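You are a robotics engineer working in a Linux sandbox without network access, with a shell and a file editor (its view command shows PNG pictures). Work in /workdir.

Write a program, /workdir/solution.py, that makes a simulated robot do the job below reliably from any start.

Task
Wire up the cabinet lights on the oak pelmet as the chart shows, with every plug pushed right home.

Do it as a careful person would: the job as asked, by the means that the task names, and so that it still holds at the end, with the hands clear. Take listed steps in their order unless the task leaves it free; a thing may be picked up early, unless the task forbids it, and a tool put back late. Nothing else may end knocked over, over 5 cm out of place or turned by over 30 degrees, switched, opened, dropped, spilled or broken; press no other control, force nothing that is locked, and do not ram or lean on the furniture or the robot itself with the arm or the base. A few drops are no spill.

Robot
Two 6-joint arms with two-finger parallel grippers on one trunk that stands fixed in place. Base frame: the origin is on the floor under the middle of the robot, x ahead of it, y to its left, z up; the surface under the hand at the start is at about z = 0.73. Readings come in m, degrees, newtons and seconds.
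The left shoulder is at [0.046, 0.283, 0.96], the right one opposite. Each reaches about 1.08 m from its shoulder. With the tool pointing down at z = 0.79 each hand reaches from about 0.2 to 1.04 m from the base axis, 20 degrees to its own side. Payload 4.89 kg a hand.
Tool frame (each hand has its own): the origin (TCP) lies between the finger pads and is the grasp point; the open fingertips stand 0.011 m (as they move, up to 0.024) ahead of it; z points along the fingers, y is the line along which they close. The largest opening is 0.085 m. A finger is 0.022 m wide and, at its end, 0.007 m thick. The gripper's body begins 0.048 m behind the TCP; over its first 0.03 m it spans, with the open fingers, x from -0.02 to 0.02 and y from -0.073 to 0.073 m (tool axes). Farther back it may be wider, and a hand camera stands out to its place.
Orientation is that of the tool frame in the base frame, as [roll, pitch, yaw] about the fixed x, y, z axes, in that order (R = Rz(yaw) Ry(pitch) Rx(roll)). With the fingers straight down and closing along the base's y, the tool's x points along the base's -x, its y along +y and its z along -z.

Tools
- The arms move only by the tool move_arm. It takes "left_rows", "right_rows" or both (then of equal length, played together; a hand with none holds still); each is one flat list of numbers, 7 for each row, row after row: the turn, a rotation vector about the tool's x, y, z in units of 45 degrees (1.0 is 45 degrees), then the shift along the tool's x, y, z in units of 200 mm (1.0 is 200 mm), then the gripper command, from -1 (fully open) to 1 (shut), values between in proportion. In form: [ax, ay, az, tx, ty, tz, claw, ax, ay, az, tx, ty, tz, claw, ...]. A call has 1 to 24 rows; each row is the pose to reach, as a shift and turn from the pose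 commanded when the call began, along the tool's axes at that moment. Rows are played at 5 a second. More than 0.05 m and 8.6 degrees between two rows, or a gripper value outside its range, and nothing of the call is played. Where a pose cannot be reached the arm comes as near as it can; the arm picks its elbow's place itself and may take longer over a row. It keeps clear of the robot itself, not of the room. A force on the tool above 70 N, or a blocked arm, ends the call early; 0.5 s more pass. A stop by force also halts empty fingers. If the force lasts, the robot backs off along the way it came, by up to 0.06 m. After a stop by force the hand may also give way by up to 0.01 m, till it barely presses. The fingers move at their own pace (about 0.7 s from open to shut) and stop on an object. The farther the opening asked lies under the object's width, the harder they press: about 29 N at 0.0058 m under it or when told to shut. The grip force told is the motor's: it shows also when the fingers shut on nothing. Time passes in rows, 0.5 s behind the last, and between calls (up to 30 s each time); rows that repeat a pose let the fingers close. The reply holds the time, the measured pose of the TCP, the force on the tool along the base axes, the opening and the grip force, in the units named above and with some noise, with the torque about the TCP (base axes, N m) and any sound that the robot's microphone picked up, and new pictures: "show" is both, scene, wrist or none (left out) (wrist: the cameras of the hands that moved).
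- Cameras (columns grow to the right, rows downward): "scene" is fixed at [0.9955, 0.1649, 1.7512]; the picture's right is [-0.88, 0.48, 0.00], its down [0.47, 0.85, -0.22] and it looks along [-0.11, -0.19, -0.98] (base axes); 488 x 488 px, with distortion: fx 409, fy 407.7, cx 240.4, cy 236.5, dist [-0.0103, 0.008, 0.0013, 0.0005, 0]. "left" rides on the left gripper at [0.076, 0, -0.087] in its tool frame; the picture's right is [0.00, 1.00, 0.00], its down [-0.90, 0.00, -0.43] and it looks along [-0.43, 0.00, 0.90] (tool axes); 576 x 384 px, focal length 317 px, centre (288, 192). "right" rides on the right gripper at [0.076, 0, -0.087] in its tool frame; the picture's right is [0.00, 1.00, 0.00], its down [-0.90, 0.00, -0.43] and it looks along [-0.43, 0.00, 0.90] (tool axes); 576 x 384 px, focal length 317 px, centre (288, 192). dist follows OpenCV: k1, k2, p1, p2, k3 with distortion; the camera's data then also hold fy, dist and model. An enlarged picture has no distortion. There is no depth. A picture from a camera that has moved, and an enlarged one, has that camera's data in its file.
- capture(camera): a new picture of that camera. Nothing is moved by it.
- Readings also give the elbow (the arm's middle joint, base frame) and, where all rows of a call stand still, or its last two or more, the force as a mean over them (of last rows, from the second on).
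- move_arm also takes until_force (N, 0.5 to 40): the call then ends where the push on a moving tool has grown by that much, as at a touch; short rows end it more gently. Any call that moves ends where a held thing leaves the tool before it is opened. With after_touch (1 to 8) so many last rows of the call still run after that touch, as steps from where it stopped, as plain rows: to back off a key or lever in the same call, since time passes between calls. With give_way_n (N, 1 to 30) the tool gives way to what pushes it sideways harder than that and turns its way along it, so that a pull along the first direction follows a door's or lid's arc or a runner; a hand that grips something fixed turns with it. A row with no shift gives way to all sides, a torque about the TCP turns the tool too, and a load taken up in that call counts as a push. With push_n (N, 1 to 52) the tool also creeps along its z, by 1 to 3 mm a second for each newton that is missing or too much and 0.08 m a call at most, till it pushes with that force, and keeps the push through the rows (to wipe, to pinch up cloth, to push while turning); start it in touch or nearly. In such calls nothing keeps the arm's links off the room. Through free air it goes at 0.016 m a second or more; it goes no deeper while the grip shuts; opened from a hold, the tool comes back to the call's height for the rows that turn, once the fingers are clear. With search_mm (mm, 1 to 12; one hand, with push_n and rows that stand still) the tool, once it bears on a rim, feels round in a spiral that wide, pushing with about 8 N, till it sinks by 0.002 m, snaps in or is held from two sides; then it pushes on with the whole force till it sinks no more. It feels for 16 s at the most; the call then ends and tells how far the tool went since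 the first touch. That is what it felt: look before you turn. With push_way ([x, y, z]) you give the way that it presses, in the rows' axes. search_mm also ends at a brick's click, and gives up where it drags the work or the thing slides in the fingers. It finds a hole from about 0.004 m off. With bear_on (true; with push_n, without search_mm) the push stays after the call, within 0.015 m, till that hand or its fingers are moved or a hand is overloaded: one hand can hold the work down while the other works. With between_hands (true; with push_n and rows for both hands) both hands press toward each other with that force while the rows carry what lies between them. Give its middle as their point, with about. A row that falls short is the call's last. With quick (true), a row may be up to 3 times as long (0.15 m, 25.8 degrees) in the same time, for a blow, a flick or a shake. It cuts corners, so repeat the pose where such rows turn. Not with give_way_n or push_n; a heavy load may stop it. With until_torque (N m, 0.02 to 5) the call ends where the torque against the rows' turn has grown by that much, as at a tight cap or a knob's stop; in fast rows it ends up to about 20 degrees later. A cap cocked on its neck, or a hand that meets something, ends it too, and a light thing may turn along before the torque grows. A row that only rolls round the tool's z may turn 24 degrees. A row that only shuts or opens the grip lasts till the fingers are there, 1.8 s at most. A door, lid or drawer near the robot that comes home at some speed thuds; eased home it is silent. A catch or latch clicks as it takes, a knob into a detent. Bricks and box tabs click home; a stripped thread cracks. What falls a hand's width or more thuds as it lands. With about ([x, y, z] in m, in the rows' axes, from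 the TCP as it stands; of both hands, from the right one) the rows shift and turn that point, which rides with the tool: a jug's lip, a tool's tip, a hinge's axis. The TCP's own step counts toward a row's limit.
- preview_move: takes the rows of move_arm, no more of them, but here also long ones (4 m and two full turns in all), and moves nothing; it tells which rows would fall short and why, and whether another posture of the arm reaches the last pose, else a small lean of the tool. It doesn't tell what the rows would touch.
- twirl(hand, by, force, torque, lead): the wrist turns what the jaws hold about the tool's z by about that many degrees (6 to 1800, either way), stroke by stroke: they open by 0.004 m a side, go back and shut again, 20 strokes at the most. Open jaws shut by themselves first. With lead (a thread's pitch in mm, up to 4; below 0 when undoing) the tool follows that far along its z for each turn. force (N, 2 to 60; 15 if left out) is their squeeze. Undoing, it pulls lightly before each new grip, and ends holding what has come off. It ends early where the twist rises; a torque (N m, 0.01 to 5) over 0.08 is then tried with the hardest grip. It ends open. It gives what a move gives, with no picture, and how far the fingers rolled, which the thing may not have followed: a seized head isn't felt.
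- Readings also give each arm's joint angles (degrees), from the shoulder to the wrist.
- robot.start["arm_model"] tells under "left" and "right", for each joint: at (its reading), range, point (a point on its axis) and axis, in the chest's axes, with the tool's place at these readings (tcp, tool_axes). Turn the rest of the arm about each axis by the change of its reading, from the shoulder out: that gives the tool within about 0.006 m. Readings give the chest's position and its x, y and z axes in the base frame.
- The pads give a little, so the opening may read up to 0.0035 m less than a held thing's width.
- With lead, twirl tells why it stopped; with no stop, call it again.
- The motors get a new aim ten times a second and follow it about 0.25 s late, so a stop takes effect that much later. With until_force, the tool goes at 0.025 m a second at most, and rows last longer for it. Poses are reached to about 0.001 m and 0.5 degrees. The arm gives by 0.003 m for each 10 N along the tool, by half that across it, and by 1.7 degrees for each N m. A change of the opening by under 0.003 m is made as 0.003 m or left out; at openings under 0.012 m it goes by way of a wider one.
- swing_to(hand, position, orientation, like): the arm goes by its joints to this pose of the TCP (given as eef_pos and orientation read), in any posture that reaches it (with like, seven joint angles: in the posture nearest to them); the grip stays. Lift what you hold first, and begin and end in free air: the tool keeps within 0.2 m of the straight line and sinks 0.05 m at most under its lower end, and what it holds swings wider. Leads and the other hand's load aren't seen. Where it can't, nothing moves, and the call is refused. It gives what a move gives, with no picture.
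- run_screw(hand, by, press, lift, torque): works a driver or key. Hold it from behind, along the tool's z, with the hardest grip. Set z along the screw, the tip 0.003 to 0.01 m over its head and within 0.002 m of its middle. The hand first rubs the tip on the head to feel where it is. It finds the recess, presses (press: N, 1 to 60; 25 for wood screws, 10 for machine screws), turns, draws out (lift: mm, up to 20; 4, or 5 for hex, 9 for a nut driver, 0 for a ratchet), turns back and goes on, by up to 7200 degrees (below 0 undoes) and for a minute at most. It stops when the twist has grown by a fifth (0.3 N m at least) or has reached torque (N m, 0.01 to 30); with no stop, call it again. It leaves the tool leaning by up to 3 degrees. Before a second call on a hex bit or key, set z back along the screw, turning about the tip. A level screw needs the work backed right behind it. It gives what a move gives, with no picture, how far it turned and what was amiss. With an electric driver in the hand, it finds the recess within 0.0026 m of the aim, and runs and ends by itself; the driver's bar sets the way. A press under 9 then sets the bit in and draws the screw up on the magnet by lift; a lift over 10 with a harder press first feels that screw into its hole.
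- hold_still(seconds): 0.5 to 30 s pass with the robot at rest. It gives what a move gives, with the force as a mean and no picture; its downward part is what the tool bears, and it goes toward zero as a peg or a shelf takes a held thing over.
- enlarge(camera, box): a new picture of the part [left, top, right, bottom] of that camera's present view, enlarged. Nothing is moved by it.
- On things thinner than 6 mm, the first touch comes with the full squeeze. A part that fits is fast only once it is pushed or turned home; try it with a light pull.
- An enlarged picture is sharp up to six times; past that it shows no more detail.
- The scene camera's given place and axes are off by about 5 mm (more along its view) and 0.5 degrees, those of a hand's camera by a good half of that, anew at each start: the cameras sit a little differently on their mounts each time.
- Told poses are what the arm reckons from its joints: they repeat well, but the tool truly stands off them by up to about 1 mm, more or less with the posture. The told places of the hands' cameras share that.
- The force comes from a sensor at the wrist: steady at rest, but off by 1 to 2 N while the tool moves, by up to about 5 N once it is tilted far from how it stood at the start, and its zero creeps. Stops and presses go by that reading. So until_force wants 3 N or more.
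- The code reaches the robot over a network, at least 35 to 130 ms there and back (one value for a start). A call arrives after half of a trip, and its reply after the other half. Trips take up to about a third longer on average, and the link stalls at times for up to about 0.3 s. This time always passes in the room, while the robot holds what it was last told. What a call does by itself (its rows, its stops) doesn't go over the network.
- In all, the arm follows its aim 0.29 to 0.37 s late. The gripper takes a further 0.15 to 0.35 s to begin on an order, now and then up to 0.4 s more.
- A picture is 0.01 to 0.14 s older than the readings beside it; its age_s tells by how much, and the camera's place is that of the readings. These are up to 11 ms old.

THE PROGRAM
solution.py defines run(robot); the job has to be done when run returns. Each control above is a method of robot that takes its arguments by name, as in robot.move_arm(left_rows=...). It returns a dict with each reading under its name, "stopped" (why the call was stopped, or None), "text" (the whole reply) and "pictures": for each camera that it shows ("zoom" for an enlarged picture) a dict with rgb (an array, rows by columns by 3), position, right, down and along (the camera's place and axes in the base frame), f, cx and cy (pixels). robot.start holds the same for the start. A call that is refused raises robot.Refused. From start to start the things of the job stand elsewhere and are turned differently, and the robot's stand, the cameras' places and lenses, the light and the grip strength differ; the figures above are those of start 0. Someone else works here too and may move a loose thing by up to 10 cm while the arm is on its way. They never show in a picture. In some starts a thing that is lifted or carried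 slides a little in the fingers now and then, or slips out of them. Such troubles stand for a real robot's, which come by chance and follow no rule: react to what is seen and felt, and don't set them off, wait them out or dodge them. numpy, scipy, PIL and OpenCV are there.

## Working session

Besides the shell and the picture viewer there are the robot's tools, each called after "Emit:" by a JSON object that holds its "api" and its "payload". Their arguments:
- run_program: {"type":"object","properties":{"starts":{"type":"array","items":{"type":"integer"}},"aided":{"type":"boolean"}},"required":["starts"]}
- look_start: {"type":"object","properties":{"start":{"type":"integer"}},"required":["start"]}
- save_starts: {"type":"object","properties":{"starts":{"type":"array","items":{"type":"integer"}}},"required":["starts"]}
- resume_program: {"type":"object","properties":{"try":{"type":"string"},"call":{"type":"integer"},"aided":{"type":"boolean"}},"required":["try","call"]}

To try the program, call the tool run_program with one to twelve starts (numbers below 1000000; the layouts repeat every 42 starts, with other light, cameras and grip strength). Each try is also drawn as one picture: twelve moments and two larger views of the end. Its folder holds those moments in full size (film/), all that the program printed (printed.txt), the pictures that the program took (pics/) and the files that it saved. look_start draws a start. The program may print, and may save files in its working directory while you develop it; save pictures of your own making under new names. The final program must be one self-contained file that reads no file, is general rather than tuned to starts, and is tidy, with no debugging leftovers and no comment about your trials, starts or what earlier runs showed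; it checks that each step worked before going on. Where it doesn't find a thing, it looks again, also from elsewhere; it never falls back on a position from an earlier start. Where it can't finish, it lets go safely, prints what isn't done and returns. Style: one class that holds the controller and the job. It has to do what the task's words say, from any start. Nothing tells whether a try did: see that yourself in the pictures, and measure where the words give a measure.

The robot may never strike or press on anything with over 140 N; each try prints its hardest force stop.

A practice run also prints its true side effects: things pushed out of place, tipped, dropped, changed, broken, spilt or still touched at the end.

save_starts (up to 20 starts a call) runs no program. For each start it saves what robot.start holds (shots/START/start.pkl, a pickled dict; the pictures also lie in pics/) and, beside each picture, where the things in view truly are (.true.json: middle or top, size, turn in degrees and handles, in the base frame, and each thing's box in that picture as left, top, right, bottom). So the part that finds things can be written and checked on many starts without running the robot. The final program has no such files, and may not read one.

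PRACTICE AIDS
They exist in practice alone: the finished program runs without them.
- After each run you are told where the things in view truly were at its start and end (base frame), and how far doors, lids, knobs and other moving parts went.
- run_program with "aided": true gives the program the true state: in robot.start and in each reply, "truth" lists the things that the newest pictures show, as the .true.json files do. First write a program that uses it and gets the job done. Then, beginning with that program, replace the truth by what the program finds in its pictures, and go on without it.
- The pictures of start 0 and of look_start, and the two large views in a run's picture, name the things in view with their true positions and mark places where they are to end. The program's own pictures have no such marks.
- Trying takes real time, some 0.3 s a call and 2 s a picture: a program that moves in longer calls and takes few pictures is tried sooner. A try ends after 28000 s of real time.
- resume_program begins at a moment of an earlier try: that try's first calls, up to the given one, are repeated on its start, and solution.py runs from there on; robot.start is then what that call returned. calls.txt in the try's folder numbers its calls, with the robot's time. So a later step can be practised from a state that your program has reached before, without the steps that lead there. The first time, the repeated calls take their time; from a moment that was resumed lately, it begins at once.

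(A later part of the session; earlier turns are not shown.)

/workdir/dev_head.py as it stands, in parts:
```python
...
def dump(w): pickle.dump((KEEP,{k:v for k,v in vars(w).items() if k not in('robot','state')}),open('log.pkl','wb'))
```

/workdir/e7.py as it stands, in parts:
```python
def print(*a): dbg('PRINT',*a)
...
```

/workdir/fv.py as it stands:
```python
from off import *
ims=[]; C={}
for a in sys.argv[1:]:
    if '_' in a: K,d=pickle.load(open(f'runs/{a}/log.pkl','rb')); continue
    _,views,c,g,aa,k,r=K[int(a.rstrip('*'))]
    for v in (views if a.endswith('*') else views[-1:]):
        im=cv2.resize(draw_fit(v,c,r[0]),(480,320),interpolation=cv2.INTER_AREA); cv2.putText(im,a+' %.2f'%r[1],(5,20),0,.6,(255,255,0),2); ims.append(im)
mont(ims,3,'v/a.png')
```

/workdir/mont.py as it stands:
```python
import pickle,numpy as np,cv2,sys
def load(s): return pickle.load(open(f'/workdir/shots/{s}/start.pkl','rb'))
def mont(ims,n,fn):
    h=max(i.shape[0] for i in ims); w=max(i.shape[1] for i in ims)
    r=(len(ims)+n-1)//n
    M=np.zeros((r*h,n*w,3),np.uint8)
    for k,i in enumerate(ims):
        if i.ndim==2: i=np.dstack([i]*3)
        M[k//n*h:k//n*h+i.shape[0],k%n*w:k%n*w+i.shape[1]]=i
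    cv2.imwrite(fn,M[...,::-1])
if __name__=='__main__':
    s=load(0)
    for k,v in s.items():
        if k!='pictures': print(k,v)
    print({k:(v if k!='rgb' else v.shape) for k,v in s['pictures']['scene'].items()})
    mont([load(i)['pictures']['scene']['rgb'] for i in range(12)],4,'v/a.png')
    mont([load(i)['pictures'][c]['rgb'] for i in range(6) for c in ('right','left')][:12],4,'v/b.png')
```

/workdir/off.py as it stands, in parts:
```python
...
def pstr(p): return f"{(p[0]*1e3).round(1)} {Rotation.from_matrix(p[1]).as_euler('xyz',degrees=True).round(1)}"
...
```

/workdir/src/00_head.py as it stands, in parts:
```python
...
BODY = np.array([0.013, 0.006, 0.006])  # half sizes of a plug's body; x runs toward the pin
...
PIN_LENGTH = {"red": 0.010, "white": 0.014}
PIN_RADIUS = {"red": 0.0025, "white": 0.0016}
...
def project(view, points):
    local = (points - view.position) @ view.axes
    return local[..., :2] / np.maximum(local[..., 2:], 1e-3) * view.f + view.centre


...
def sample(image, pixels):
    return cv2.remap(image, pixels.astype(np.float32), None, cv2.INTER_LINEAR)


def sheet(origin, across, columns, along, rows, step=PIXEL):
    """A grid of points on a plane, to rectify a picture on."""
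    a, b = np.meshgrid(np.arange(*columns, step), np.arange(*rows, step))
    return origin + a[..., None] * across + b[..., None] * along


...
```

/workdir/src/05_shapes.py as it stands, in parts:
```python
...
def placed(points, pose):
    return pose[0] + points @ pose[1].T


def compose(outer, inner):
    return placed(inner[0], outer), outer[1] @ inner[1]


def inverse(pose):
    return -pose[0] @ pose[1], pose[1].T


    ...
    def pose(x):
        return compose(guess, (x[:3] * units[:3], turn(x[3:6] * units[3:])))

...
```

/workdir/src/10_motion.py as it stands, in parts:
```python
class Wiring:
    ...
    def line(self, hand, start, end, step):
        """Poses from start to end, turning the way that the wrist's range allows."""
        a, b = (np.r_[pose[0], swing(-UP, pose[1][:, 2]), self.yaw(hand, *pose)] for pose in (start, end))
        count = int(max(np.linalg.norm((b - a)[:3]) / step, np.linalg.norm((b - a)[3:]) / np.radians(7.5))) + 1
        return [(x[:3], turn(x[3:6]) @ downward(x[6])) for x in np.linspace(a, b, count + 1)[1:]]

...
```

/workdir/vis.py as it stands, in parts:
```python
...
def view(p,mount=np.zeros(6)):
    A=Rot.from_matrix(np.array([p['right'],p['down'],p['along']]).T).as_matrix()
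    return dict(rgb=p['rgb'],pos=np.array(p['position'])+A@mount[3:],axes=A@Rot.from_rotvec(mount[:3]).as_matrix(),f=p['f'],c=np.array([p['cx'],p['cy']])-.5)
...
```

```bash
cd /workdir && grep -vE "^   #" runs/014_start146/out.txt | sed -n 45,85p | cut -c1-190; python3 fv.py 014_start146 39 42 44 45 014_start138 81 014_start139 66 67 014_start131 5 14
```

```text
  fit 24 2 [739.1 -81.2 736. ] [ -0.   -1.2 104.6] 0.97 | tool [ 6.1 -0.4 43.5] [180.    1.3  -0.1]
  fit 25 2 [739.1 -81.1 736.1] [ -0.1  -1.1 104.6] 0.97 | tool [ 6.1 -0.4 43.5] [179.9   1.2  -0.1]
  fit 26 2 [739.2 -81.2 735.7] [ -0.   -0.  104.6] 0.97 | tool [ 6.  -0.4 43.9] [180.    0.1  -0.1]
 took 0.9 True [ 6.3 -0.  19.9] [180.    0.1   0. ] 0.0124 
  fit 27 1 [ 722.5 -150.7  784. ] [ -0.2  -0.3 179.2] 0.77 | tool [ 5.6 -0.  20.2] [-180.     0.4    0.4]
 held [ 5.6 -0.  20.2] [180.    0.4   0. ] 27
 push [-4.9  0.6  0.7] [ 0.   1.3 -0. ] False [-0.9  0.7  0.5] [ 0.   0.7 -0. ] True
  fit 28 1 [ 678.6 -151.3  759. ] [ -0.   -0.3 179.9] 0.94 | tool [29.8 -0.7 97.3] [180.  -13.6  -0. ]
  fit 29 1 [ 678.6 -151.3  758.9] [  0.    0.1 179.9] 0.94 | tool [29.8 -0.7 97.4] [-180.  -14.   -0.]
  fit 30 1 [ 678.5 -151.3  759.9] [  0.2  -5.2 179.9] 0.94 | tool [30.1 -0.7 96.5] [-179.8   -8.7   -0. ]
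 inspect 2 [-1.1  0.2 -0.2] [-0.  -0.3 -0. ] 30
survey 4 right call 197 t 282.5 [2, 6, 7]
  seen red (-204,196,-109)>1:245 (-189,157,-109)>0:245 (-72,36,-64)>3:245 S(-132,13,0)>2:245
  seen white (6,220,-59)>2:252 (164,268,75)>3:252 (-17,185,-59)>0:252 (174,227,75)>1:252
TOW right [-165.   83.] [-163.  190.] 3.3
survey 5 left call 215 t 317.9 [2, 6, 7]
  seen red (-206,197,-109)>1:228 (-192,157,-109)>0:228 (-147,76,0)>3:228 S(-133,13,0)>2:228
  seen white (172,228,75)>2:248 (4,221,-59)>3:248 (163,269,75)>0:248 (-20,185,-54)>1:248
TAKE red [-147.   76.] -> 3 right 5.6 True
  fit 33 1 [ 740.  -164.4  735.6] [ -0.3  -0.  177.9] 0.94 | tool [ 41.5  -0.1 113.4] [179.8  -0.    2.5]
  fit 34 2 [ 740.  -164.6  735.2] [  0.3  -0.4 178.2] 0.97 | tool [ 5.5  0.6 47.2] [-179.6    0.4   -0.6]
  fit 35 2 [ 740.  -164.6  735.2] [  0.3  -0.2 178.3] 0.97 | tool [ 5.5  0.6 47.2] [-179.6    0.2   -0.7]
  fit 36 2 [ 740.  -164.6  735.3] [  0.4  -0.2 178.2] 0.97 | tool [ 5.5  0.6 47.1] [-179.5    0.2   -0.6]
  fit 37 2 [ 740.  -164.6  735.5] [  0.2  -0.  178.2] 0.97 | tool [ 5.6  0.6 46.9] [-179.7    0.    -0.6]
PRINT Trying again: the fingers did not shut on the plug alone.
survey 6 right call 234 t 347.9 [2, 6, 7]
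  seen red (-205,196,-109)>1:204 (-191,157,-109)>0:204 (-142,54,-4)>3:204 S(-132,13,0)>2:204
  seen white (5,219,-54)>2:144 (174,228,75)>3:144 (-17,185,-59)>0:144 (165,269,75)>1:144
TAKE red [-142.   54.] -> 3 right 7.9 True
  fit 39 1 [ 719.2 -161.5  735.6] [  0.1   0.  174.3] 0.94 | tool [ 41.9   0.3 112.7] [-179.8    0.3    0.7]
  fit 40 2 [ 719.1 -161.7  735.7] [  0.5  -0.2 174.6] 0.94 | tool [10.4  0.3 46.8] [-179.8    0.2    0. ]
  fit 41 2 [ 719.1 -161.7  735.7] [  0.5  -0.1 174.6] 0.94 | tool [10.4  0.3 46.8] [-179.8    0.1    0. ]
  fit 42 2 [ 719.1 -161.7  735.8] [  0.4  -0.  174.6] 0.94 | tool [10.4  0.3 46.7] [-179.9    0.     0. ]
  fit 43 2 [ 719.1 -161.7  735.6] [  0.2   0.  174.6] 0.94 | tool [10.3  0.3 46.9] [179.9  -0.    0. ]
 took 7.9 True [11.8 -0.  22. ] [180.   -0.1   0. ] 0.0124 retreat
  fit 44 1 [722.7 -97.  786.3] [  -0.3    0.1 -180. ] 0.58 | tool [12.4  0.2 20.1] [179.8   0.1  -0.3]
 held [12.4  0.  20.1] [180.    0.1   0. ] 44
NOSNAP [-4.3  1.1  2.7] [-0.8  0.9 -0.6] False [3.  0.7 2.7] [ 0.2 -1.3 -0. ] False
  fit 45 1 [680.3 -97.4 760. ] [ -1.7  -1.5 179.2] 0.78 | tool [28.   0.1 95.9] [177.9 -12.3   1.2]
  fit 46 1 [680.3 -97.5 760. ] [ -0.5  -1.1 179.4] 0.75 | tool [28.   0.  95.9] [179.1 -12.7   1. ]
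  fit 47 1 [680.3 -97.5 759.9] [ -0.5  -0.8 179.4] 0.75 | tool [28.   0.  95.9] [179.2 -13.    1. ]
```

View /workdir/v/a.png

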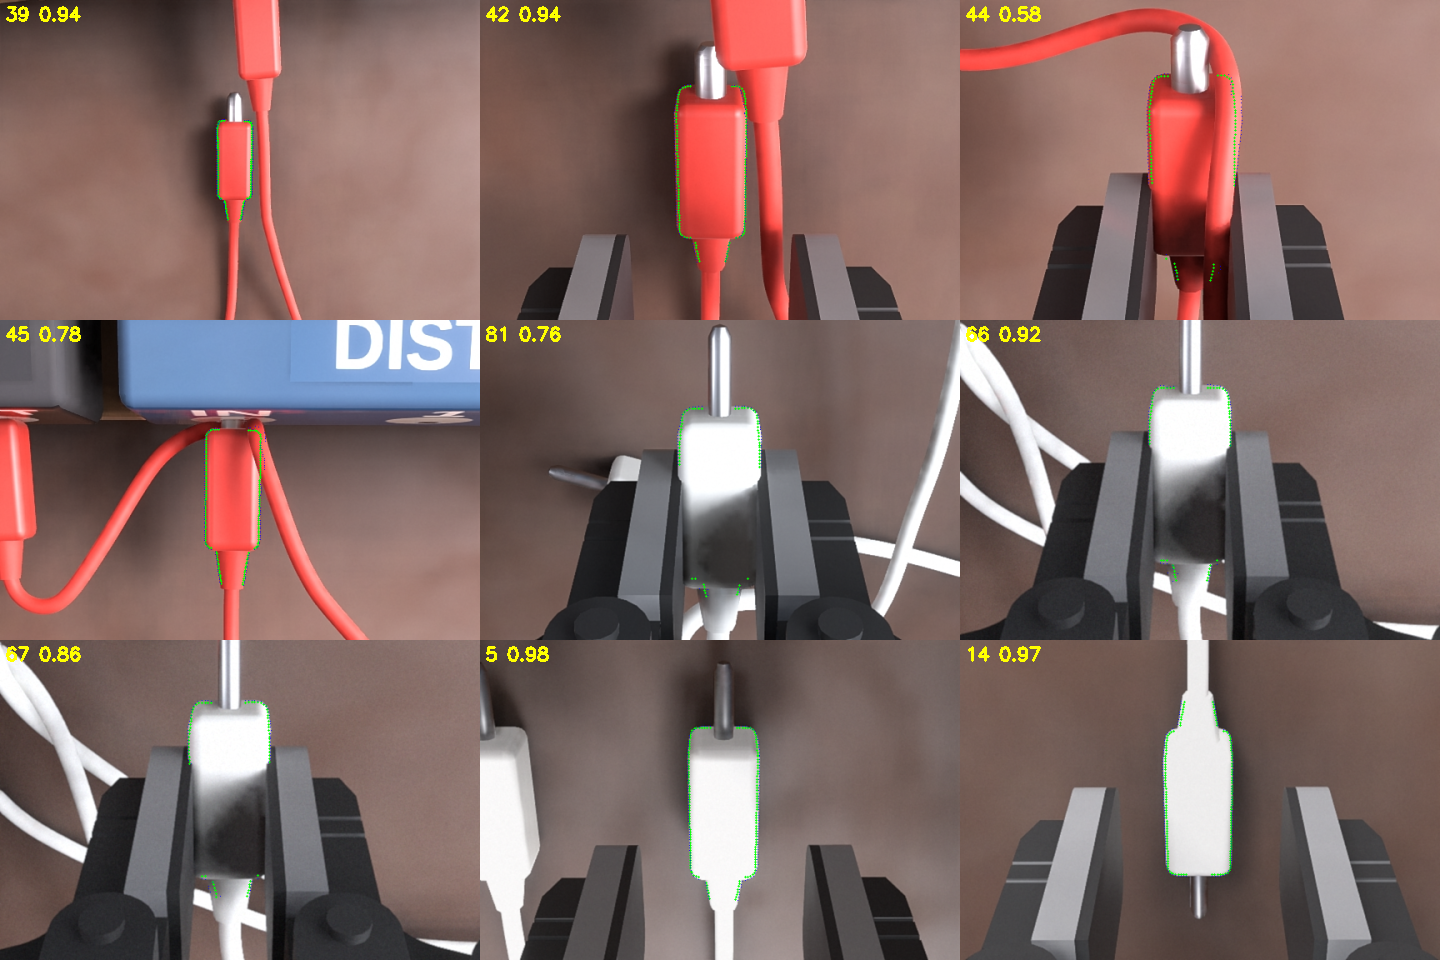

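```bash
cd /workdir && grep -E "inspect|NOTHOME" runs/014_start137/out.txt | cut -c1-80; cat > t.py <<'E'
from off import *
import re
R=[]
for d in sorted(glob.glob('runs/01[34]_*')):
    K,s=pickle.load(open(d+'/log.pkl','rb')); T=open(d+'/out.txt').read().split('\n')
    for i,l in enumerate(T):
        if l.startswith((' held','SLID')):
            k=int(l.split()[-1]); 
            if K[k][0]!='fit': continue
            _,views,c,g,a,kw,r=K[k]; v=views[0]
            if list(a[0])!=[1,.5,1,1,1,1]: continue
            nxt=next((m for m in T[i+1:] if m.startswith((' push','NOSNAP',' held','SLID','LAID'))),'')
            R.append(dict(run=d[5:],k=k,v=v,c=c,g=g,r=r,l=l[:5],nxt=nxt))
pickle.dump(R,open('held.pkl','wb')); print(len(R))
for x in R:
    v=x['v']; h=compose(inverse(v.tool),x['g']); n=compose(inverse(v.tool),x['r'][0])
    if x['r'][1]<.7 or not x['nxt'].startswith(' push') or h[1][0,0]<0: print(x['run'],x['k'],x['c'],x['l'],pstr(h),((n[0]-h[0])*1e3).round(1),round(x['r'][1],2),x['nxt'][:42])
E
python3 t.py
```

```text
 inspect 2 [-0.4  0.1  0.1] [ 0.4 -1.4  0.2] 9
 inspect 3 [-0.5 -0.1  0.3] [ 0.1 -1.1  0.1] 19
 inspect 0 [-0.6  0.1 -0.4] [-0.2 -1.7 -0.1] 29
 inspect 1 [-0.7 -0.2 -0.8] [ 0.3 -3.7  0.1] 41
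 inspect 5 [ 1.  -0.2  2.4] [ 0.5 11.6  0.3] 51
 inspect 9 [-0.1  0.3  1.3] [-0.2 -8.7  0.1] 61
 inspect 6 [-0.1 -0.2  1.9] [0.5 0.9 0.3] 71
 inspect 7 [-0.1 -0.1  2.3] [0.3 1.5 0.1] 82
 inspect 4 [-0.3 -0.4  0.1] [-0.1 -3.4  0. ] 93
 inspect 8 [-0.2 -0.1  1.6] [ 0.4 -6.8  0.1] 110
 inspect 0 [-1.1 -0.3 -0.4] [-0.  -1.2  0.3] 113
 inspect 1 [-0.5 -0.1 -0.3] [-0.4 -3.1  0.1] 116
 inspect 2 [-0.5 -0.1 -0.1] [ 0.  -1.1  0.1] 119
 inspect 3 [-0.5  0.  -0. ] [ 0.4 -1.1 -0.1] 122
 inspect 4 [-0.4 -0.3  0.1] [ 0.3 -2.8  0.3] 125
 inspect 5 [-0.8 -0.   0.4] [-0.8 -1.4 -0.1] 128
 inspect 6 [-0.8 -0.4  0.6] [-0.4 -0.2  0.6] 131
 inspect 7 [-0.2 -0.   1.6] [ 0.8 -7.   0.1] 134
 inspect 8 [-0.1  0.1  1.7] [ 0.4 -7.2  0.1] 137
 inspect 9 [-0.2  0.3  1.5] [-0.8 -8.1 -0. ] 140
157
013_start1 76 white  held [ 5.9  0.  19.5] [180.   -0.1   0. ] [ 0.4 -0.  -0.1] 0.83 NOSNAP [-5.  -0.2  0.2] [ 0.3  1.2 -0. ] F
013_start1 93 white  held [-6.   0.  19.8] [180.    0.2 180. ] [0.2 0.  0.2] 0.89  push [-1.6 -0.2 -0.4] [ 0.2  0.5 -0. ] Tr
013_start1 103 white  held [-5.4  0.  19.8] [180.   -0.1 180. ] [0.2 0.2 0.1] 0.75 NOSNAP [-6.2 -0.4  0.7] [-0.1  1.1 -0. ] F
013_start2 5 red  held [ 6.   0.  19.1] [180.    0.2   0. ] [-0.4 -0.2  0.5] 0.93 NOSNAP [-2.6  0.5  2.3] [-0.1  1.1 -0.2] F
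013_start2 82 white  held [-6.2  0.  22.5] [180.   0. 180.] [ 0.1 -0.2 -0. ] 0.86  push [-5.3  0.1  0.2] [-0.4  0.6 -0.2] Fa
013_start2 92 white  held [ 6.6 -0.  18.8] [180.    0.3   0. ] [-0.4 -0.1 -0.2] 0.83 NOSNAP [-5.3  0.2  0.6] [0.2 0.6 0.3] Fals
013_start36 6 red  held [-6.2  0.  19.9] [-180.   -0. -180.] [-0.  -0.1 -0.1] 0.91  push [-4.   0.  -0.5] [ 0.2  0.1 -0.1] Fa
013_start36 16 red  held [-6.4  0.  19. ] [-180.    -0.1 -180. ] [-0.1 -0.   0.1] 0.92  push [ 0.2  0.1 -0.5] [-0.4  0.5 -0.3] Tr
013_start36 26 red  held [-5.5  0.  19.4] [180.   -0.1 180. ] [ 0.3 -0.2  0.3] 0.92  push [-4.1  0.1  0.2] [0.3 1.3 0.1] False
013_start36 36 red  held [-6.1  0.  22.7] [180.    0.2 180. ] [0.2 0.1 0.1] 0.92  push [-4.7 -0.3  0.8] [ 0.4  0.8 -0. ] Fa
013_start36 48 white  held [-5.6  0.  19.9] [180.    0.1 180. ] [ 0.2  0.1 -0.3] 0.88  push [-4.5  0.1  0.3] [ 0.3  0.6 -0. ] Fa
013_start36 58 white  held [-6.3  0.  19.3] [-180.   -0. -180.] [ 0.3  0.1 -0. ] 0.75  push [-0.4 -0.2  0.4] [0.  0.3 0.1] True 
013_start36 91 white  held [-5.5  0.  20.3] [-180.     0.2 -180. ] [ 0.   0.1 -0.3] 0.81  push [-5.   0.1  0.3] [-0.1  1.2  0.1] Fa
013_start36 101 white  held [-6.   0.  18.8] [180.   -0.2 180. ] [ 0.3 -0.  -0. ] 0.82  push [-4.3 -0.3  0.2] [-0.1  0.9 -0. ] Fa
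013_start36 110 white  held [-6.  -0.  20.3] [180.    0.2 180. ] [0.1 0.2 1.2] 0.75  push [-5.3  0.3  0.3] [-0.1 -2.2 -0.3] Fa
013_start4 36 white  held [-6.2  0.  21.3] [-180.     0.2 -180. ] [-0.2 -0.1 -0.2] 0.89  push [ 0.1  0.2 -0.2] [-0.1  0.3  0.1] Tr
013_start4 56 white  held [ 5.7 -0.  22.6] [180.    0.1   0. ] [0.5 0.  0. ] 0.61  push [-4.9  0.   0.5] [-0.1  0.8  0.1] Fa
014_start131 16 white  held [-5.6  0.  18.9] [180.    0.1 180. ] [0.6 0.2 0.1] 0.81  push [-0.1 -0.3 -0. ] [0.2 0.5 0.1] True 
014_start131 85 white  held [-5.9  0.  19.7] [180.    0.2 180. ] [ 0.2  0.2 -0.3] 0.82  push [-0.  -0.1  0.1] [-0.1  0.9 -0. ] Tr
014_start134 36 white  held [-6.2 -0.  19.1] [-180.   -0. -180.] [ 0.2 -0.3 -0. ] 0.72  push [-0.1  0.1  0.3] [-0.   0.3 -0.1] Tr
014_start135 26 white  held [ 6.   0.  19.4] [180.   0.   0.] [-0.3  0.2 -0.5] 0.56  push [-0.9 -0.   0.2] [ 0.2  0.7 -0.2] Tr
014_start135 96 white  held [ 6.  0. 22.] [180.   -0.2   0. ] [-0.8 -0.2 -0.6] 0.66  push [-5.8  0.3  0.2] [-0.   0.3  0.2] Fa
014_start137 26 red  held [ 6.3  0.  19.6] [180.    0.2   0. ] [-0.  -0.   0.3] 0.57  push [-0.6 -0.3  0.2] [-0.1  1.   0.1] Tr
014_start137 38 red  held [-5.1  0.  19.3] [-180.    -0.3 -180. ] [ 0.3  0.2 -0.1] 0.92  push [-0.4 -0.7 -0.3] [-0.2  1.2  0.1] Tr
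014_start137 100 white SLID  [ 6.3 -0.  22.5] [180.    0.2   0. ] [2.6 0.1 1.3] 0.0 LAID [102. 120.]
014_start138 35 white  held [-6.7  0.  20.1] [-180.    -0.2 -180. ] [ 0.2  0.2 -0.2] 0.8  push [-0.7  0.1  0.3] [0.1 0.6 0.1] True 
014_start138 81 white  held [ 5.1 -0.  19.7] [180.   -0.1   0. ] [-1. -0. -1.] 0.76 NOSNAP [-10.6  -0.3   2.8] [ 0.  -0.5  0.8
014_start138 112 white  held [ 5.7 -0.  18.9] [180.    0.3   0. ] [ 2.7 -0.1  1.2] 0.71  held [ 8.3 -0.  19.7] [180.    0.8   0. ]
014_start139 36 red  held [-6.2  0.  19.6] [-180.     0.1 -180. ] [0.2 0.2 0.1] 0.93  push [-4.2 -0.  -0.3] [0.2 0.7 0. ] False
014_start139 66 white  held [ 4.2  0.  19.3] [180.   -0.4   0. ] [-0.2  0.4 -0.5] 0.92  held [ 4.7  0.  19. ] [180.   -1.5   0. ]
014_start139 67 white  held [ 3.9 -0.  18.7] [180.   -0.9   0. ] [0.8 0.1 0.2] 0.86 NOSNAP [-8.9  0.3  5. ] [ 0.1 -0.8 -0.7] F
014_start139 103 white  held [ 5.8 -0.  22.3] [180.   -0.2   0. ] [ 0.5 -0.1 -0.3] 0.88 NOSNAP [-4.8 -0.1  0.6] [-0.1  0.5  0. ] F
014_start141 35 red  held [ 3.1  0.  22. ] [180.    0.1   0. ] [-0.4 -0.   1.1] 0.79  held [ 2.4  0.  24. ] [180.   -0.2   0. ]
014_start141 36 red  held [ 2.7 -0.  23.1] [180.   -0.1   0. ] [-0.3  0.1  0.8] 0.84 LAID [-195.  105.]
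014_start142 72 white SLID  [ 5.8  0.  22.8] [180.   0.   0.] [ 2.9 -0.3  0.9] 0.71 LAID [230. 105.]
014_start143 16 red  held [-5.9  0.  21.1] [180.   -0.4 180. ] [-0.3  0.2 -0.6] 0.92  push [ 0.2 -0.1 -1. ] [-0.1  0.7  0.2] Tr
014_start143 26 white  held [-6.  0. 19.] [180.   -0.1 180. ] [ 0.4  0.3 -0.2] 0.76  push [-5.3 -0.1  0.4] [ 0.3  1.  -0. ] Fa
014_start143 36 white  held [-6.7  0.  20.8] [-180.     0.3 -180. ] [-0.5  0.1 -0.6] 0.86  push [-0.1  0.1 -0. ] [-0.   0.6  0.1] Tr
014_start143 46 white  held [-5.7  0.  19.3] [-180.    -0.2 -180. ] [-0.7  0.3  0.8] 0.8  push [ 0.5  0.1 -0.6] [-0.   0.9 -0.1] Tr
014_start143 56 white  held [-5.8 -0.  20.3] [180.  -0. 180.] [ 0.4  0.3 -0.2] 0.9  push [-4.4  0.1 -0.3] [-0.7  1.1 -0.1] Fa
014_start143 76 white  held [-5.7  0.  19.5] [-180.    -0.2 -180. ] [ 0.   0.4 -0. ] 0.87  push [-2.7  0.3  0. ] [-0.2  0.6 -0.1] Fa
014_start143 86 red  held [-6.4 -0.  20.1] [-180.     0.2 -180. ] [-0.6  0.2 -0.5] 0.92  push [-3.9 -0.1 -0.1] [ 0.3  1.3 -0.1] Fa
014_start143 96 red SLID  [ 5.8  0.  22.4] [180.   -0.3   0. ] [-0.1 -0.1  0.7] 0.0  held [ 5.9 -0.  19.7] [180.   -0.3   0. ]
014_start146 44 red  held [11.8  0.  22. ] [180.   -0.1   0. ] [ 0.6  0.2 -2. ] 0.58 NOSNAP [-4.3  1.1  2.7] [-0.8  0.9 -0.6] F
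```

```bash
cd /workdir && for r in 013_start1 013_start2 014_start139; do echo == $r; grep -vE "^  fit" runs/$r/out.txt | grep -B4 -A7 NOSNAP | cut -c1-250; done | head -90
```

```text
== 013_start1
 held [ 6.3 -0.  19.4] [180.   -0.1   0. ] 76
   # 302 444.2 right {'push_n': 16, 'search_mm': 4} stopped in row 3 (right hand): it sank and bears again, or is held from two [0.5887, 0.0033, 0.7795] [-179.7, 1.1, -179.9] [1.3, -0.1, -0.5] 0.0124 {'the right tool went since the first touch': [-0.
   # 303 447.0 right {'until_force': 24} stopped in row 11 (right hand): the force on the tool changed by as much as [0.588, 0.0029, 0.7798] [-180.0, 2.1, 179.8] [1.2, -0.4, -1.4] 0.0124 {'stopped in row 11 (right hand)': "the force on the tool chang
   # 305 452.1 right {'until_force': 38} stopped in row 16 (right hand): the force on the tool changed by as much as [0.5876, 0.0029, 0.7802] [179.9, 2.9, 179.8] [2.7, 1.6, -3.1] 0.0124 {'stopped in row 16 (right hand)': "the force on the tool change
NOSNAP [-5.  -0.2  0.2] [ 0.3  1.2 -0. ] False [-4.5  0.1  0.7] [-0.   2.9 -0.3] False
NOTHOME 7 [-4.3  0.4  2. ] [-1.8  3.5 -0.6] 82
   # 317 474.4 right {'until_force': 24}  [0.5858, 0.003, 0.777] [179.9, 1.3, -179.9] [19.8, 4.5, 0.5] 0.0124 {'heard': 'snap'}
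 push [-4.4 -0.1  0.7] [ 0.1  0.2 -0. ] False [-0.2  0.   0.9] [-0.   0.8 -0. ] True
 inspect 7 [-0.   0.1  1.9] [-0.1  1.2 -0.1] 85
survey 8 right call 330 t 483.7 [0, 1, 2, 3, 5, 6, 7, 9]
  seen white (180,174,94)>1:inf (161,188,84)>0:inf
TOW right [254. 165.] [351.  86.] 1.5
--
 held [-5.2  0.  19.9] [180.   -0.1 180. ] 103
   # 391 612.5 left {'push_n': 16, 'search_mm': 4} stopped in row 3 (left hand): it sank and bears again, or is held from two  [0.5886, 0.0824, 0.7802] [-179.9, -1.0, 0.1] [0.4, -0.3, -0.4] 0.0124 {'the left tool went since the first touch': [-0.0057
   # 392 615.4 left {'until_force': 24} stopped in row 11 (left hand): the force on the tool changed by as much as  [0.5875, 0.0825, 0.7806] [-180.0, -1.9, 0.3] [0.1, -1.1, 0.5] 0.0124 {'stopped in row 11 (left hand)': "the force on the tool changed 
   # 394 620.3 left {'until_force': 38} stopped in row 16 (left hand): the force on the tool changed by as much as  [0.587, 0.0825, 0.7811] [179.9, -2.9, 0.2] [3.3, -0.2, -1.6] 0.0124 {'stopped in row 16 (left hand)': "the force on the tool changed b
NOSNAP [-6.2 -0.4  0.7] [-0.1  1.1 -0. ] False [-5.2 -0.4  1.4] [0.1 2.9 0.1] False
NOTHOME 8 [-4.8  0.   0.1] [2.1 2.9 0.4] 109
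   # 407 647.0 left {'until_force': 24}  [0.5859, 0.0823, 0.7749] [-179.8, 1.1, -179.8] [24.9, 1.5, 1.0] 0.0124 {'heard': 'snap'}
 push [-4.8  0.2 -0.9] [ 0.1  0.3 -0.2] False [-0.5 -0.1 -0.7] [ 0.1  0.5 -0. ] True
 inspect 8 [-0.6  0.   1.8] [ 0.4  0.7 -0.2] 112
 inspect 0 [ 0.1  0.1 -0.3] [ 0.1  0.2 -0. ] 115
 inspect 1 [-0.2  0.1 -0.1] [-0.1 -0.9 -0.1] 118
 inspect 2 [ 0.   0.1 -0.1] [ 0.6 -1.2 -0.1] 121
== 013_start2
 took 0.5 True [ 6.   0.  19.1] [180.    0.2   0. ] 0.0124 
 held [ 5.6 -0.  19.6] [180.  -0.   0.] 5
   # 116 128.2 right {'push_n': 16, 'search_mm': 4} stopped in row 3 (right hand): it sank and bears again, or is held from two [0.5859, -0.1516, 0.7817] [179.9, 1.1, 179.8] [1.0, 0.4, -0.5] 0.0124 {'the right tool went since the first touch': [-0.00
   # 117 131.1 right {'until_force': 24} stopped in row 11 (right hand): the force on the tool changed by as much as [0.5853, -0.1516, 0.7821] [179.9, 2.5, 179.6] [1.0, 0.1, 0.5] 0.0124 {'stopped in row 11 (right hand)': "the force on the tool change
NOSNAP [-2.6  0.5  2.3] [-0.1  1.1 -0.2] False [-1.8  0.8  2.7] [-0.2  3.3 -0.5] False
NOTHOME 2 [-2.8  0.5  2.2] [-2.2  4.2 -0.8] 11
   # 131 160.0 right {'until_force': 24}  [0.5866, -0.1513, 0.777] [-180.0, 1.3, 179.7] [20.2, 0.0, 0.6] 0.0124 {'heard': 'snap'}
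 push [-2.8  0.   0.4] [-0.  -0.4 -0.3] False [-0.8  0.2  0.9] [ 0.1  0.4 -0.3] True
 inspect 2 [-0.7  0.2  0.2] [-0.6 -5.4 -0.1] 14
survey 1 right call 144 t 170.4 [2]
  seen red (-294,137,-69)>2:255 (-50,112,-54)>3:255 (-279,177,-69)>0:255 S(-132,13,0)>1:255
  seen white (49,74,105)>1:147 (38,33,105)>0:147 (-7,164,-69)>3:240 (6,203,-69)>2:240 (144,224,130)>5:147 (117,191,130)>4:147
--
 took 2.8 True [ 6.6 -0.  18.8] [180.    0.3   0. ] 0.0124 retreat
 held [ 6.2 -0.  18.6] [180.    0.4   0. ] 92
   # 364 622.0 left {'push_n': 16, 'search_mm': 4} stopped in row 3 (left hand): it sank and bears again, or is held from two  [0.5893, -0.0102, 0.779] [-179.8, 1.0, -179.7] [0.5, -0.9, -0.8] 0.0124 {'the left tool went since the first touch': [-0.00
   # 365 625.1 left {'until_force': 24} stopped in row 12 (left hand): the force on the tool changed by as much as  [0.5881, -0.0096, 0.7797] [-179.8, 2.1, -179.3] [1.3, -1.3, -1.0] 0.0124 {'stopped in row 12 (left hand)': "the force on the tool chan
NOSNAP [-5.3  0.2  0.6] [0.2 0.6 0.3] False [-1.  -0.   1.8] [0.3 1.3 0.4] False
NOTHOME 5 [-3.6 -0.2  1. ] [2.2 1.7 0.7] 98
   # 379 654.7 left {'until_force': 24}  [0.5869, -0.0098, 0.7767] [-179.8, 1.1, -179.8] [19.2, -4.2, -0.6] 0.0124 {'heard': 'snap'}
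 push [-3.6 -0.2  0.4] [-0.   0.   0.1] False [-0.6 -0.2  0.7] [0.1 0.5 0.2] True
 inspect 5 [-0.1  0.   2.4] [ 0.1 10.4  0.6] 101
survey 10 left call 392 t 665.1 [0, 1, 2, 3, 4, 5, 6, 7, 8]
  seen white (5,205,-64)>1:inf S(9,13,0)>0:inf
TAKE white [  5. 205.] -> 9 left 0.8 True
== 014_start139
 held [ 4.7  0.  19. ] [180.   -1.5   0. ] 67
   # 299 487.8 left {'push_n': 16, 'search_mm': 8} stopped in row 3 (left hand): it sank and bears again, or is held from two  [0.5922, -0.0105, 0.7838] [-179.9, -2.3, 179.3] [0.5, 0.3, -1.0] 0.0124 {'the left tool went since the first touch': [-0.00
   # 300 490.9 left {'until_force': 26} stopped in row 12 (left hand): the force on the tool changed by as much as  [0.5919, -0.0104, 0.7839] [-179.7, -1.6, 179.6] [1.4, -0.4, -1.1] 0.0124 {'stopped in row 12 (left hand)': "the force on the tool chan
   # 302 495.9 left {'until_force': 38} stopped in row 17 (left hand): the force on the tool changed by as much as  [0.5914, -0.01, 0.7841] [-179.7, -0.8, -179.9] [3.7, -0.3, -3.9] 0.0124 {'stopped in row 17 (left hand)': "the force on the tool chang
NOSNAP [-8.9  0.3  5. ] [ 0.1 -0.8 -0.7] False [-8.6 -0.   5.2] [0.3 0.7 0.1] False
NOTHOME 5 [-9.1  0.3  4.3] [ 0.8 10.9  0.2] 73
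   # 314 518.5 left {'until_force': 26}  [0.5859, -0.0102, 0.7762] [-179.5, 1.0, -179.9] [23.7, -2.2, -0.4] 0.0124 {'heard': 'snap'}
 push [-9.3  0.5 -0.6] [0.1 0.  0.2] False [-0.   0.2 -0.3] [ 0.4 -0.1  0.1] True
 inspect 5 [1.2 0.  2.9] [ 0.9 10.8  0.1] 76
survey 8 left call 327 t 529.4 [0, 1, 2, 3, 4, 5, 8]
  seen white (208,270,115)>2:139 (125,154,-114)>3:139 (56,170,90)>0:139 S(9,13,0)>1:139
TAKE white [125. 154.] -> 9 left 7.8 True
--
 held [ 6.3 -0.  22. ] [180.   -0.3   0. ] 103
   # 395 665.6 left {'push_n': 16, 'search_mm': 4} stopped in row 3 (left hand): it sank and bears again, or is held from two  [0.5889, 0.1029, 0.7827] [179.9, 0.2, 180.0] [1.3, -0.1, -0.8] 0.0124 {'the left tool went since the first touch': [-0.0054
   # 396 668.5 left {'until_force': 26} stopped in row 12 (left hand): the force on the tool changed by as much as  [0.5886, 0.1032, 0.783] [-179.8, 0.6, -179.8] [1.1, -0.4, -0.7] 0.0124 {'stopped in row 12 (left hand)': "the force on the tool change
   # 398 673.2 left {'until_force': 38} stopped in row 15 (left hand): the force on the tool changed by as much as  [0.5885, 0.1032, 0.783] [-179.8, 0.8, -179.7] [4.1, -1.6, -3.1] 0.0124 {'stopped in row 15 (left hand)': "the force on the tool change
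NOSNAP [-4.8 -0.1  0.6] [-0.1  0.5  0. ] False [-4.6 -0.2  0.9] [0.2 1.1 0.3] False
NOTHOME 7 [-4.6  0.1  1.2] [1.7 3.6 0.6] 109
   # 410 694.6 left {'until_force': 26}  [0.5862, 0.1029, 0.776] [-179.8, 0.5, -179.8] [23.0, -2.8, -0.5] 0.0124 {'heard': 'snap'}
 push [-4.4  0.5 -0. ] [0.2 0.3 0. ] False [-0.1  0.  -0.3] [ 0.2 -0.1  0.1] True
 inspect 7 [-0.5  0.   0.1] [ 0.4 -3.4  0.1] 112
 inspect 0 [-0.6 -0.2 -0.2] [-0.3 -1.9 -0.1] 115
 inspect 1 [-0.5 -0.2  0. ] [-0.3 -2.  -0.1] 118
 inspect 2 [-0.3  0.  -0.1] [-0.5 -3.3  0. ] 121
```

```bash
cd /workdir && cat > t.py <<'E'
from off import *
R=pickle.load(open('held.pkl','rb'))
def pin_excess(view,colour,pose,show=None):
    step=0.0002; radius=PIN_RADIUS[colour]
    tip=placed(np.array([BODY[0]+PIN_LENGTH[colour],0,0]),pose)
    grid=sheet(tip,pose[1][:,1],(-radius-.0008,radius+.0008),pose[1][:,0],(-.006,.007),step)
    rgb=sample(cv2.GaussianBlur(view.rgb,(0,0),1).astype(np.float32),project(view,grid))
    shine=rgb.std(1).mean(1)
    level=0.3*np.median(shine[:12])+0.7*np.percentile(shine,10)
    end=np.argmax(np.cumsum(np.sign(shine-level)))
    if show is not None:
        im=cv2.resize(rgb.astype(np.uint8),(60,130)); cv2.line(im,(0,2*int(end)),(10,2*int(end)),(0,255,0)); show.append(im)
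    return end*step-.006
ims=[];E=[]
for x in R:
    h=compose(inverse(x['v'].tool),x['g'])
    e=pin_excess(x['v'],x['c'],x['r'][0],ims)*1e3; E.append((x['c'],h[1][0,0]>0,e))
    cv2.putText(ims[-1],'%.1f'%e,(2,125),0,.4,(255,255,0))
    if abs(e)>1: print(x['run'],x['k'],x['c'],x['l'],h[1][0,0]>0,round(e,1),x['nxt'][:30])
for c in('red','white'):
    for f in(0,1): print(c,f,np.percentile([e for a,b,e in E if (a,b)==(c,f)],[0,10,50,90,100]))
mont(ims,24,'v/a.png')
E
python3 t.py
```

```text
013_start1 93 white  held False 3.6  push [-1.6 -0.2 -0.4] [ 0.2  
013_start1 103 white  held False 4.2 NOSNAP [-6.2 -0.4  0.7] [-0.1 
013_start2 51 white  held True -1.2  push [-1.3 -0.2  0.7] [-0.   
013_start2 62 white  held True -1.4  push [-2.2  0.1  0.5] [-0.1  
013_start2 72 white  held True -1.4  push [-0.9  0.  -0.5] [0.2 1.
013_start36 6 red  held False 1.2  push [-4.   0.  -0.5] [ 0.2  
013_start36 16 red  held False 6.8  push [ 0.2  0.1 -0.5] [-0.4  
013_start36 26 red  held False 6.8  push [-4.1  0.1  0.2] [0.3 1.
013_start36 36 red  held False 1.4  push [-4.7 -0.3  0.8] [ 0.4  
013_start36 58 white  held False 6.2  push [-0.4 -0.2  0.4] [0.  0.
013_start36 91 white  held False 5.8  push [-5.   0.1  0.3] [-0.1  
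013_start36 101 white  held False 5.4  push [-4.3 -0.3  0.2] [-0.1  
013_start4 36 white  held False 4.6  push [ 0.1  0.2 -0.2] [-0.1  
014_start131 16 white  held False 6.8  push [-0.1 -0.3 -0. ] [0.2 0.
014_start131 85 white  held False 5.0  push [-0.  -0.1  0.1] [-0.1  
014_start134 36 white  held False 6.0  push [-0.1  0.1  0.3] [-0.   
014_start137 38 red  held False 1.8  push [-0.4 -0.7 -0.3] [-0.2  
014_start137 100 white SLID  True -2.4 LAID [102. 120.]
014_start138 35 white  held False 6.2  push [-0.7  0.1  0.3] [0.1 0.
014_start138 81 white  held True 2.0 NOSNAP [-10.6  -0.3   2.8] [ 0
014_start138 112 white  held True -2.8  held [ 8.3 -0.  19.7] [180.  
014_start139 36 red  held False 2.8  push [-4.2 -0.  -0.3] [0.2 0.
014_start139 67 white  held True -1.6 NOSNAP [-8.9  0.3  5. ] [ 0.1 
014_start141 35 red  held True 1.6  held [ 2.4  0.  24. ] [180.  
014_start141 36 red  held True 2.2 LAID [-195.  105.]
014_start142 5 white  held True -2.0  push [-0.3  0.3  0.8] [-0.1  
014_start142 42 white  held True -1.6  push [-2.6  0.3  1.5] [ 0.2  
014_start142 72 white SLID  True -1.6 LAID [230. 105.]
014_start143 16 red  held False 1.2  push [ 0.2 -0.1 -1. ] [-0.1  
014_start143 26 white  held False 6.2  push [-5.3 -0.1  0.4] [ 0.3  
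014_start143 36 white  held False 6.6  push [-0.1  0.1 -0. ] [-0.   
014_start143 46 white  held False 6.8  push [ 0.5  0.1 -0.6] [-0.   
014_start143 56 white  held False 6.4  push [-4.4  0.1 -0.3] [-0.7  
014_start143 76 white  held False 6.4  push [-2.7  0.3  0. ] [-0.2  
014_start143 86 red  held False 1.4  push [-3.9 -0.1 -0.1] [ 0.3  
014_start143 96 red SLID  True 3.4  held [ 5.9 -0.  19.7] [180.  
014_start146 44 red  held True 1.8 NOSNAP [-4.3  1.1  2.7] [-0.8 
red 0 [1.2 1.2 1.6 6.8 6.8]
red 1 [-1.  -0.8  0.   0.2  3.4]
white 0 [-0.4  -0.12  5.9   6.66  6.8 ]
white 1 [-2.8 -1.3 -0.2  0.4  2. ]
```

View /workdir/v/a.png

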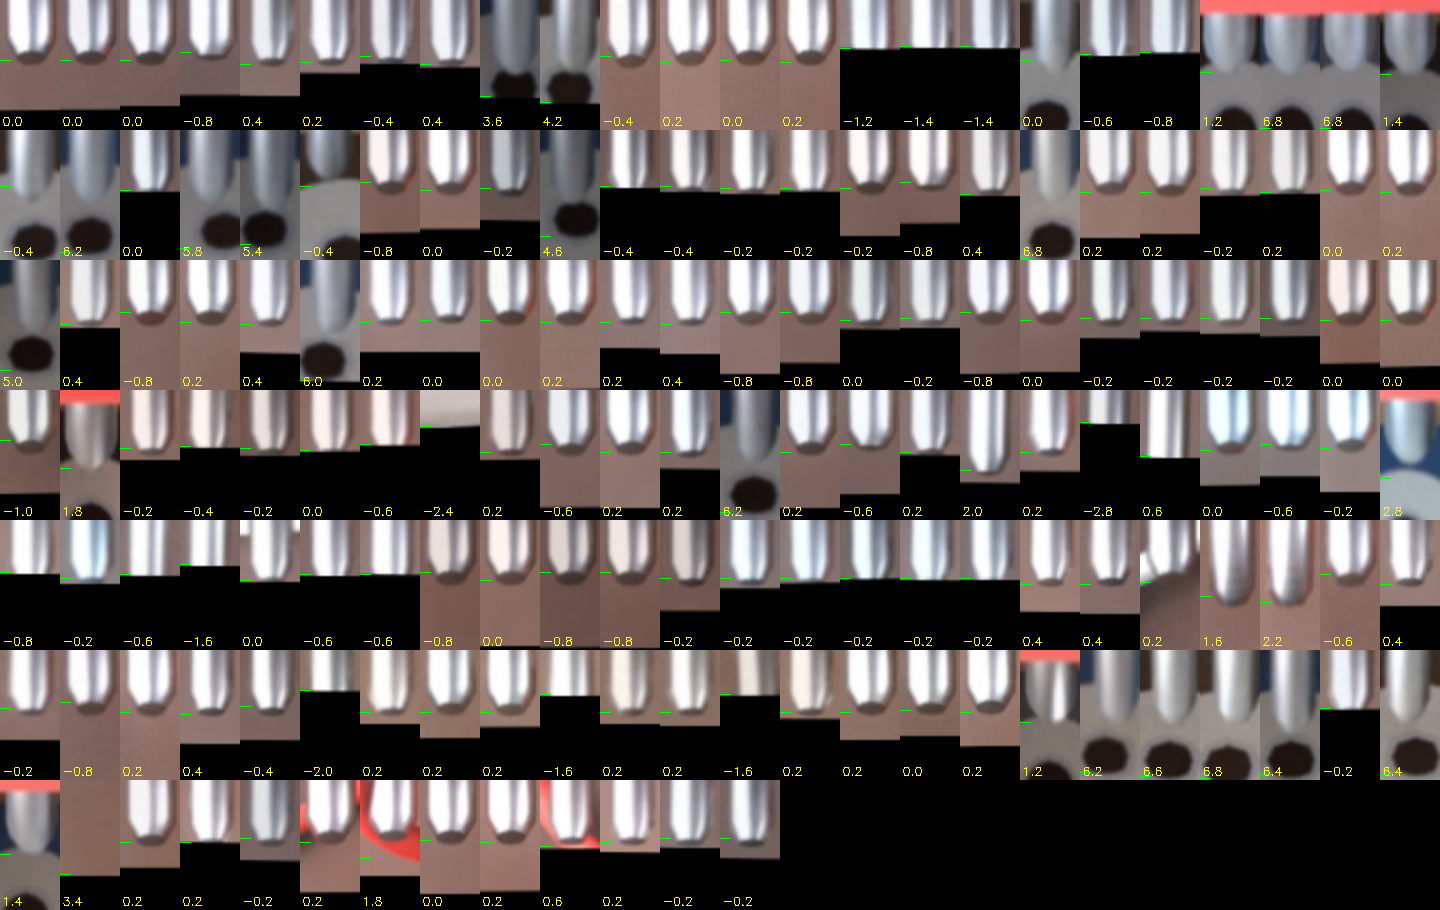

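```bash
cd /workdir && grep -vE "^  fit" runs/014_start138/out.txt | grep -B3 -A60 NOSNAP | cut -c1-230
```

```text
 held [ 4.1 -0.  18.7] [180.    0.2   0. ] 81
   # 339 518.9 right {'push_n': 16, 'search_mm': 4} stopped in row 3 (right hand): it sank and bears again, or is held from two [0.6431, -0.0095, 0.7816] [-180.0, -0.3, -179.2] [0.9, 0.0, 0.1] 0.0124 {'the right tool went since th
   # 340 521.9 right {'until_force': 26} stopped in row 12 (right hand): the force on the tool changed by as much as [0.6428, -0.0096, 0.7814] [179.8, 0.2, -179.4] [1.7, 0.8, -1.2] 0.0124 {'stopped in row 12 (right hand)': "the fo
NOSNAP [-10.6  -0.3   2.8] [ 0.  -0.5  0.8] False [-0.6 -0.   3.7] [ 0.  -0.6  0.1] False
NOTHOME 5 [-9.4  1.1  2.8] [-2.1  6.5 -2.1] 87
   # 354 551.5 right {'until_force': 26}  [0.6369, -0.0101, 0.7761] [-179.7, 0.6, -180.0] [23.1, 2.8, 0.0] 0.0124 {'heard': 'snap'}
 push [-9.5  0.1 -0.1] [-0.1 -0.2 -0.2] False [-0.1  0.4  0.4] [0.4 0.1 0. ] True
 inspect 5 [-0.7  0.3 -0.3] [ 0.  -2.9 -0. ] 90
survey 10 right call 367 t 560.3 [0, 1, 2, 3, 5, 6, 7, 9]
  seen white (-5,95,75)>1:inf (104,103,140)>0:inf
TAKE white [-5. 95.] -> 4 right 1.0 True
 took 0.8 True [ 6.6 -0.  19.1] [180.    0.3   0. ] 0.0124 
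 held [ 6.6  0.  18.7] [180.    0.4   0. ] 97
   # 379 589.1 right {'push_n': 16, 'search_mm': 4} stopped in row 3 (right hand): it sank and bears again, or is held from two [0.6392, -0.0537, 0.779] [-179.9, 0.6, -179.8] [1.2, 0.2, -0.1] 0.0124 {'the right tool went since the
   # 380 592.6 right {'until_force': 26}  [0.635, -0.0542, 0.7793] [179.7, 0.7, 179.8] [23.4, 2.0, -6.4] 0.0124 {'heard': 'snap'}
 push [-4.7 -0.1  0.2] [0.1 0.2 0.2] False [-0.5  0.1  0.3] [-0.3 -0.4 -0.1] True
 inspect 4 [-0.5  0.3  0. ] [ 0.1 -3.5  0. ] 100
survey 11 left call 394 t 604.9 [0, 1, 2, 3, 4, 5, 6, 7, 9]
  seen white (113,94,125)>1:inf S(-35,13,0)>0:inf
TAKE white [113.  94.] -> 8 left 9.7 True
   # 400 619.9 left {'until_force': 4} stopped in row 7 (left hand): the force on the tool changed by as much as w [0.7055, 0.1011, 0.7711] [174.1, -3.7, -56.3] [-1.6, -1.1, 0.6] 0.0192 {'stopped in row 7 (left hand)': "the force 
PRINT Trying again: something is in the fingers' way.
survey 12 left call 409 t 625.9 [0, 1, 2, 3, 4, 5, 6, 7, 9]
  seen white (116,83,105)>1:inf S(-35,13,0)>0:inf
TOW left [159.  74.] [260. 146.] 5.2
   # 410 633.1 left {}  [0.6892, 0.1395, 0.8444] [-179.9, 0.0, 90.4] [-0.4, -1.4, -0.4] 0.0177 {}
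   # 411 634.6 left {}  [0.6892, 0.1405, 0.7849] [-179.9, 0.0, 90.4] [-0.1, -0.1, 0.0] 0.0177 {}
   # 412 637.9 left {'until_force': 4}  [0.6904, 0.1386, 0.7551] [-179.9, 0.0, 90.4] [-0.4, -0.6, 0.0] 0.0177 {}
   # 413 639.5 left {}  [0.6904, 0.1386, 0.755] [-179.9, 0.0, 90.4] [0.0, -1.1, 0.0] 0.0027 {}
   # 414 641.4 left {}  [0.6903, 0.1385, 0.8053] [-179.9, 0.0, 90.4] [-1.2, -0.8, -1.5] 0.0027 {}
   # 415 647.0 left {'until_force': 5}  [0.7584, 0.2374, 0.7997] [180.0, -0.1, 61.4] [-0.3, -0.7, -0.6] 0.0024 {}
   # 416 648.1 left {'until_force': 5}  [0.761, 0.2423, 0.7996] [180.0, 0.0, 60.2] [-0.6, -1.4, 0.5] 0.0024 {}
   # 417 651.2 left {'until_force': 4}  [0.7612, 0.2421, 0.7603] [180.0, -0.1, 60.3] [-0.4, -0.4, 2.1] 0.0027 {}
   # 418 652.7 left {}  [0.7613, 0.242, 0.7594] [180.0, -0.1, 60.3] [-0.1, -0.9, 0.7] 0.0207 {}
   # 419 654.4 left {}  [0.7609, 0.2421, 0.845] [180.0, -0.1, 60.3] [0.2, -1.0, -0.9] 0.0207 {}
survey 13 left call 427 t 658.7 [0, 1, 2, 3, 4, 5, 6, 7, 9]
  seen white (229,109,50)>1:inf S(-35,13,0)>0:inf
TAKE white [229. 109.] -> 8 left 6.6 True
 took 4.3 True [ 5.7 -0.  18.9] [180.    0.3   0. ] 0.0124 retreat
 held [ 8.4 -0.  20.1] [180.    0.5   0. ] 112
   # 440 688.0 left {'push_n': 16, 'search_mm': 4} stopped in row 3 (left hand): it sank and bears again, or is held from two  [0.6481, 0.1817, 0.7834] [179.8, 1.4, 179.7] [0.3, -0.8, -1.6] 0.0124 {'the left tool went since the fi
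 held [ 8.3 -0.  19.7] [180.    0.8   0. ] 113
   # 444 697.3 left {'push_n': 16, 'search_mm': 8} stopped in row 3 (left hand): it sank and bears again, or is held from two  [0.6469, 0.1818, 0.7822] [-180.0, 1.1, 179.3] [0.8, -0.7, -0.8] 0.0124 {'the left tool went since the f
   # 445 700.1 left {'until_force': 26} stopped in row 11 (left hand): the force on the tool changed by as much as  [0.6462, 0.182, 0.7825] [-179.8, 2.2, 179.5] [2.3, -1.3, -1.5] 0.0124 {'stopped in row 11 (left hand)': "the force
   # 448 707.4 left {}  [0.633, 0.182, 0.781] [179.8, -0.5, 179.7] [-1.5, 0.5, 2.7] 0.0124 {'heard': 'snap'}
 push [-10.7   0.5   2.4] [ 0.   0.3 -0.7] False [3.8 0.3 1.4] [-0.2 -1.3 -0.3] True
 inspect 8 [-0.9  0.1  1. ] [ 0.2 -4.6 -0.2] 116
 inspect 0 [-0.8 -0.1 -0.2] [-0.  -1.2  0.1] 119
 inspect 1 [-0.7  0.1  0.1] [-0.1 -2.5 -0.1] 122
 inspect 2 [-0.7  0.4  0.4] [-0.9 -0.3 -0.2] 125
 inspect 3 [-0.5  0.2  0.1] [-0.1 -1.5 -0.1] 128
 inspect 4 [-0.1  0.1  1.9] [-0.5  1.6  0. ] 131
 inspect 5 [0.6 0.1 3. ] [-0.   9.2  0.1] 134
 inspect 6 [-0.6 -0.1 -0.2] [-0.4 -1.9  0. ] 137
 inspect 7 [-1.   0.2  1. ] [-0.3 -4.6 -0.1] 140
 inspect 8 [-1.1  0.   1. ] [-0.1 -4.6 -0.2] 143
 inspect 9 [0.2 0.2 1.4] [-0.4 -7.1 -0.3] 146
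PRINT All leads are plugged in as the chart shows.
END 742.2 [ 0.6153 -0.0191  0.73  ] [0.0003 1.     0.    ]
```

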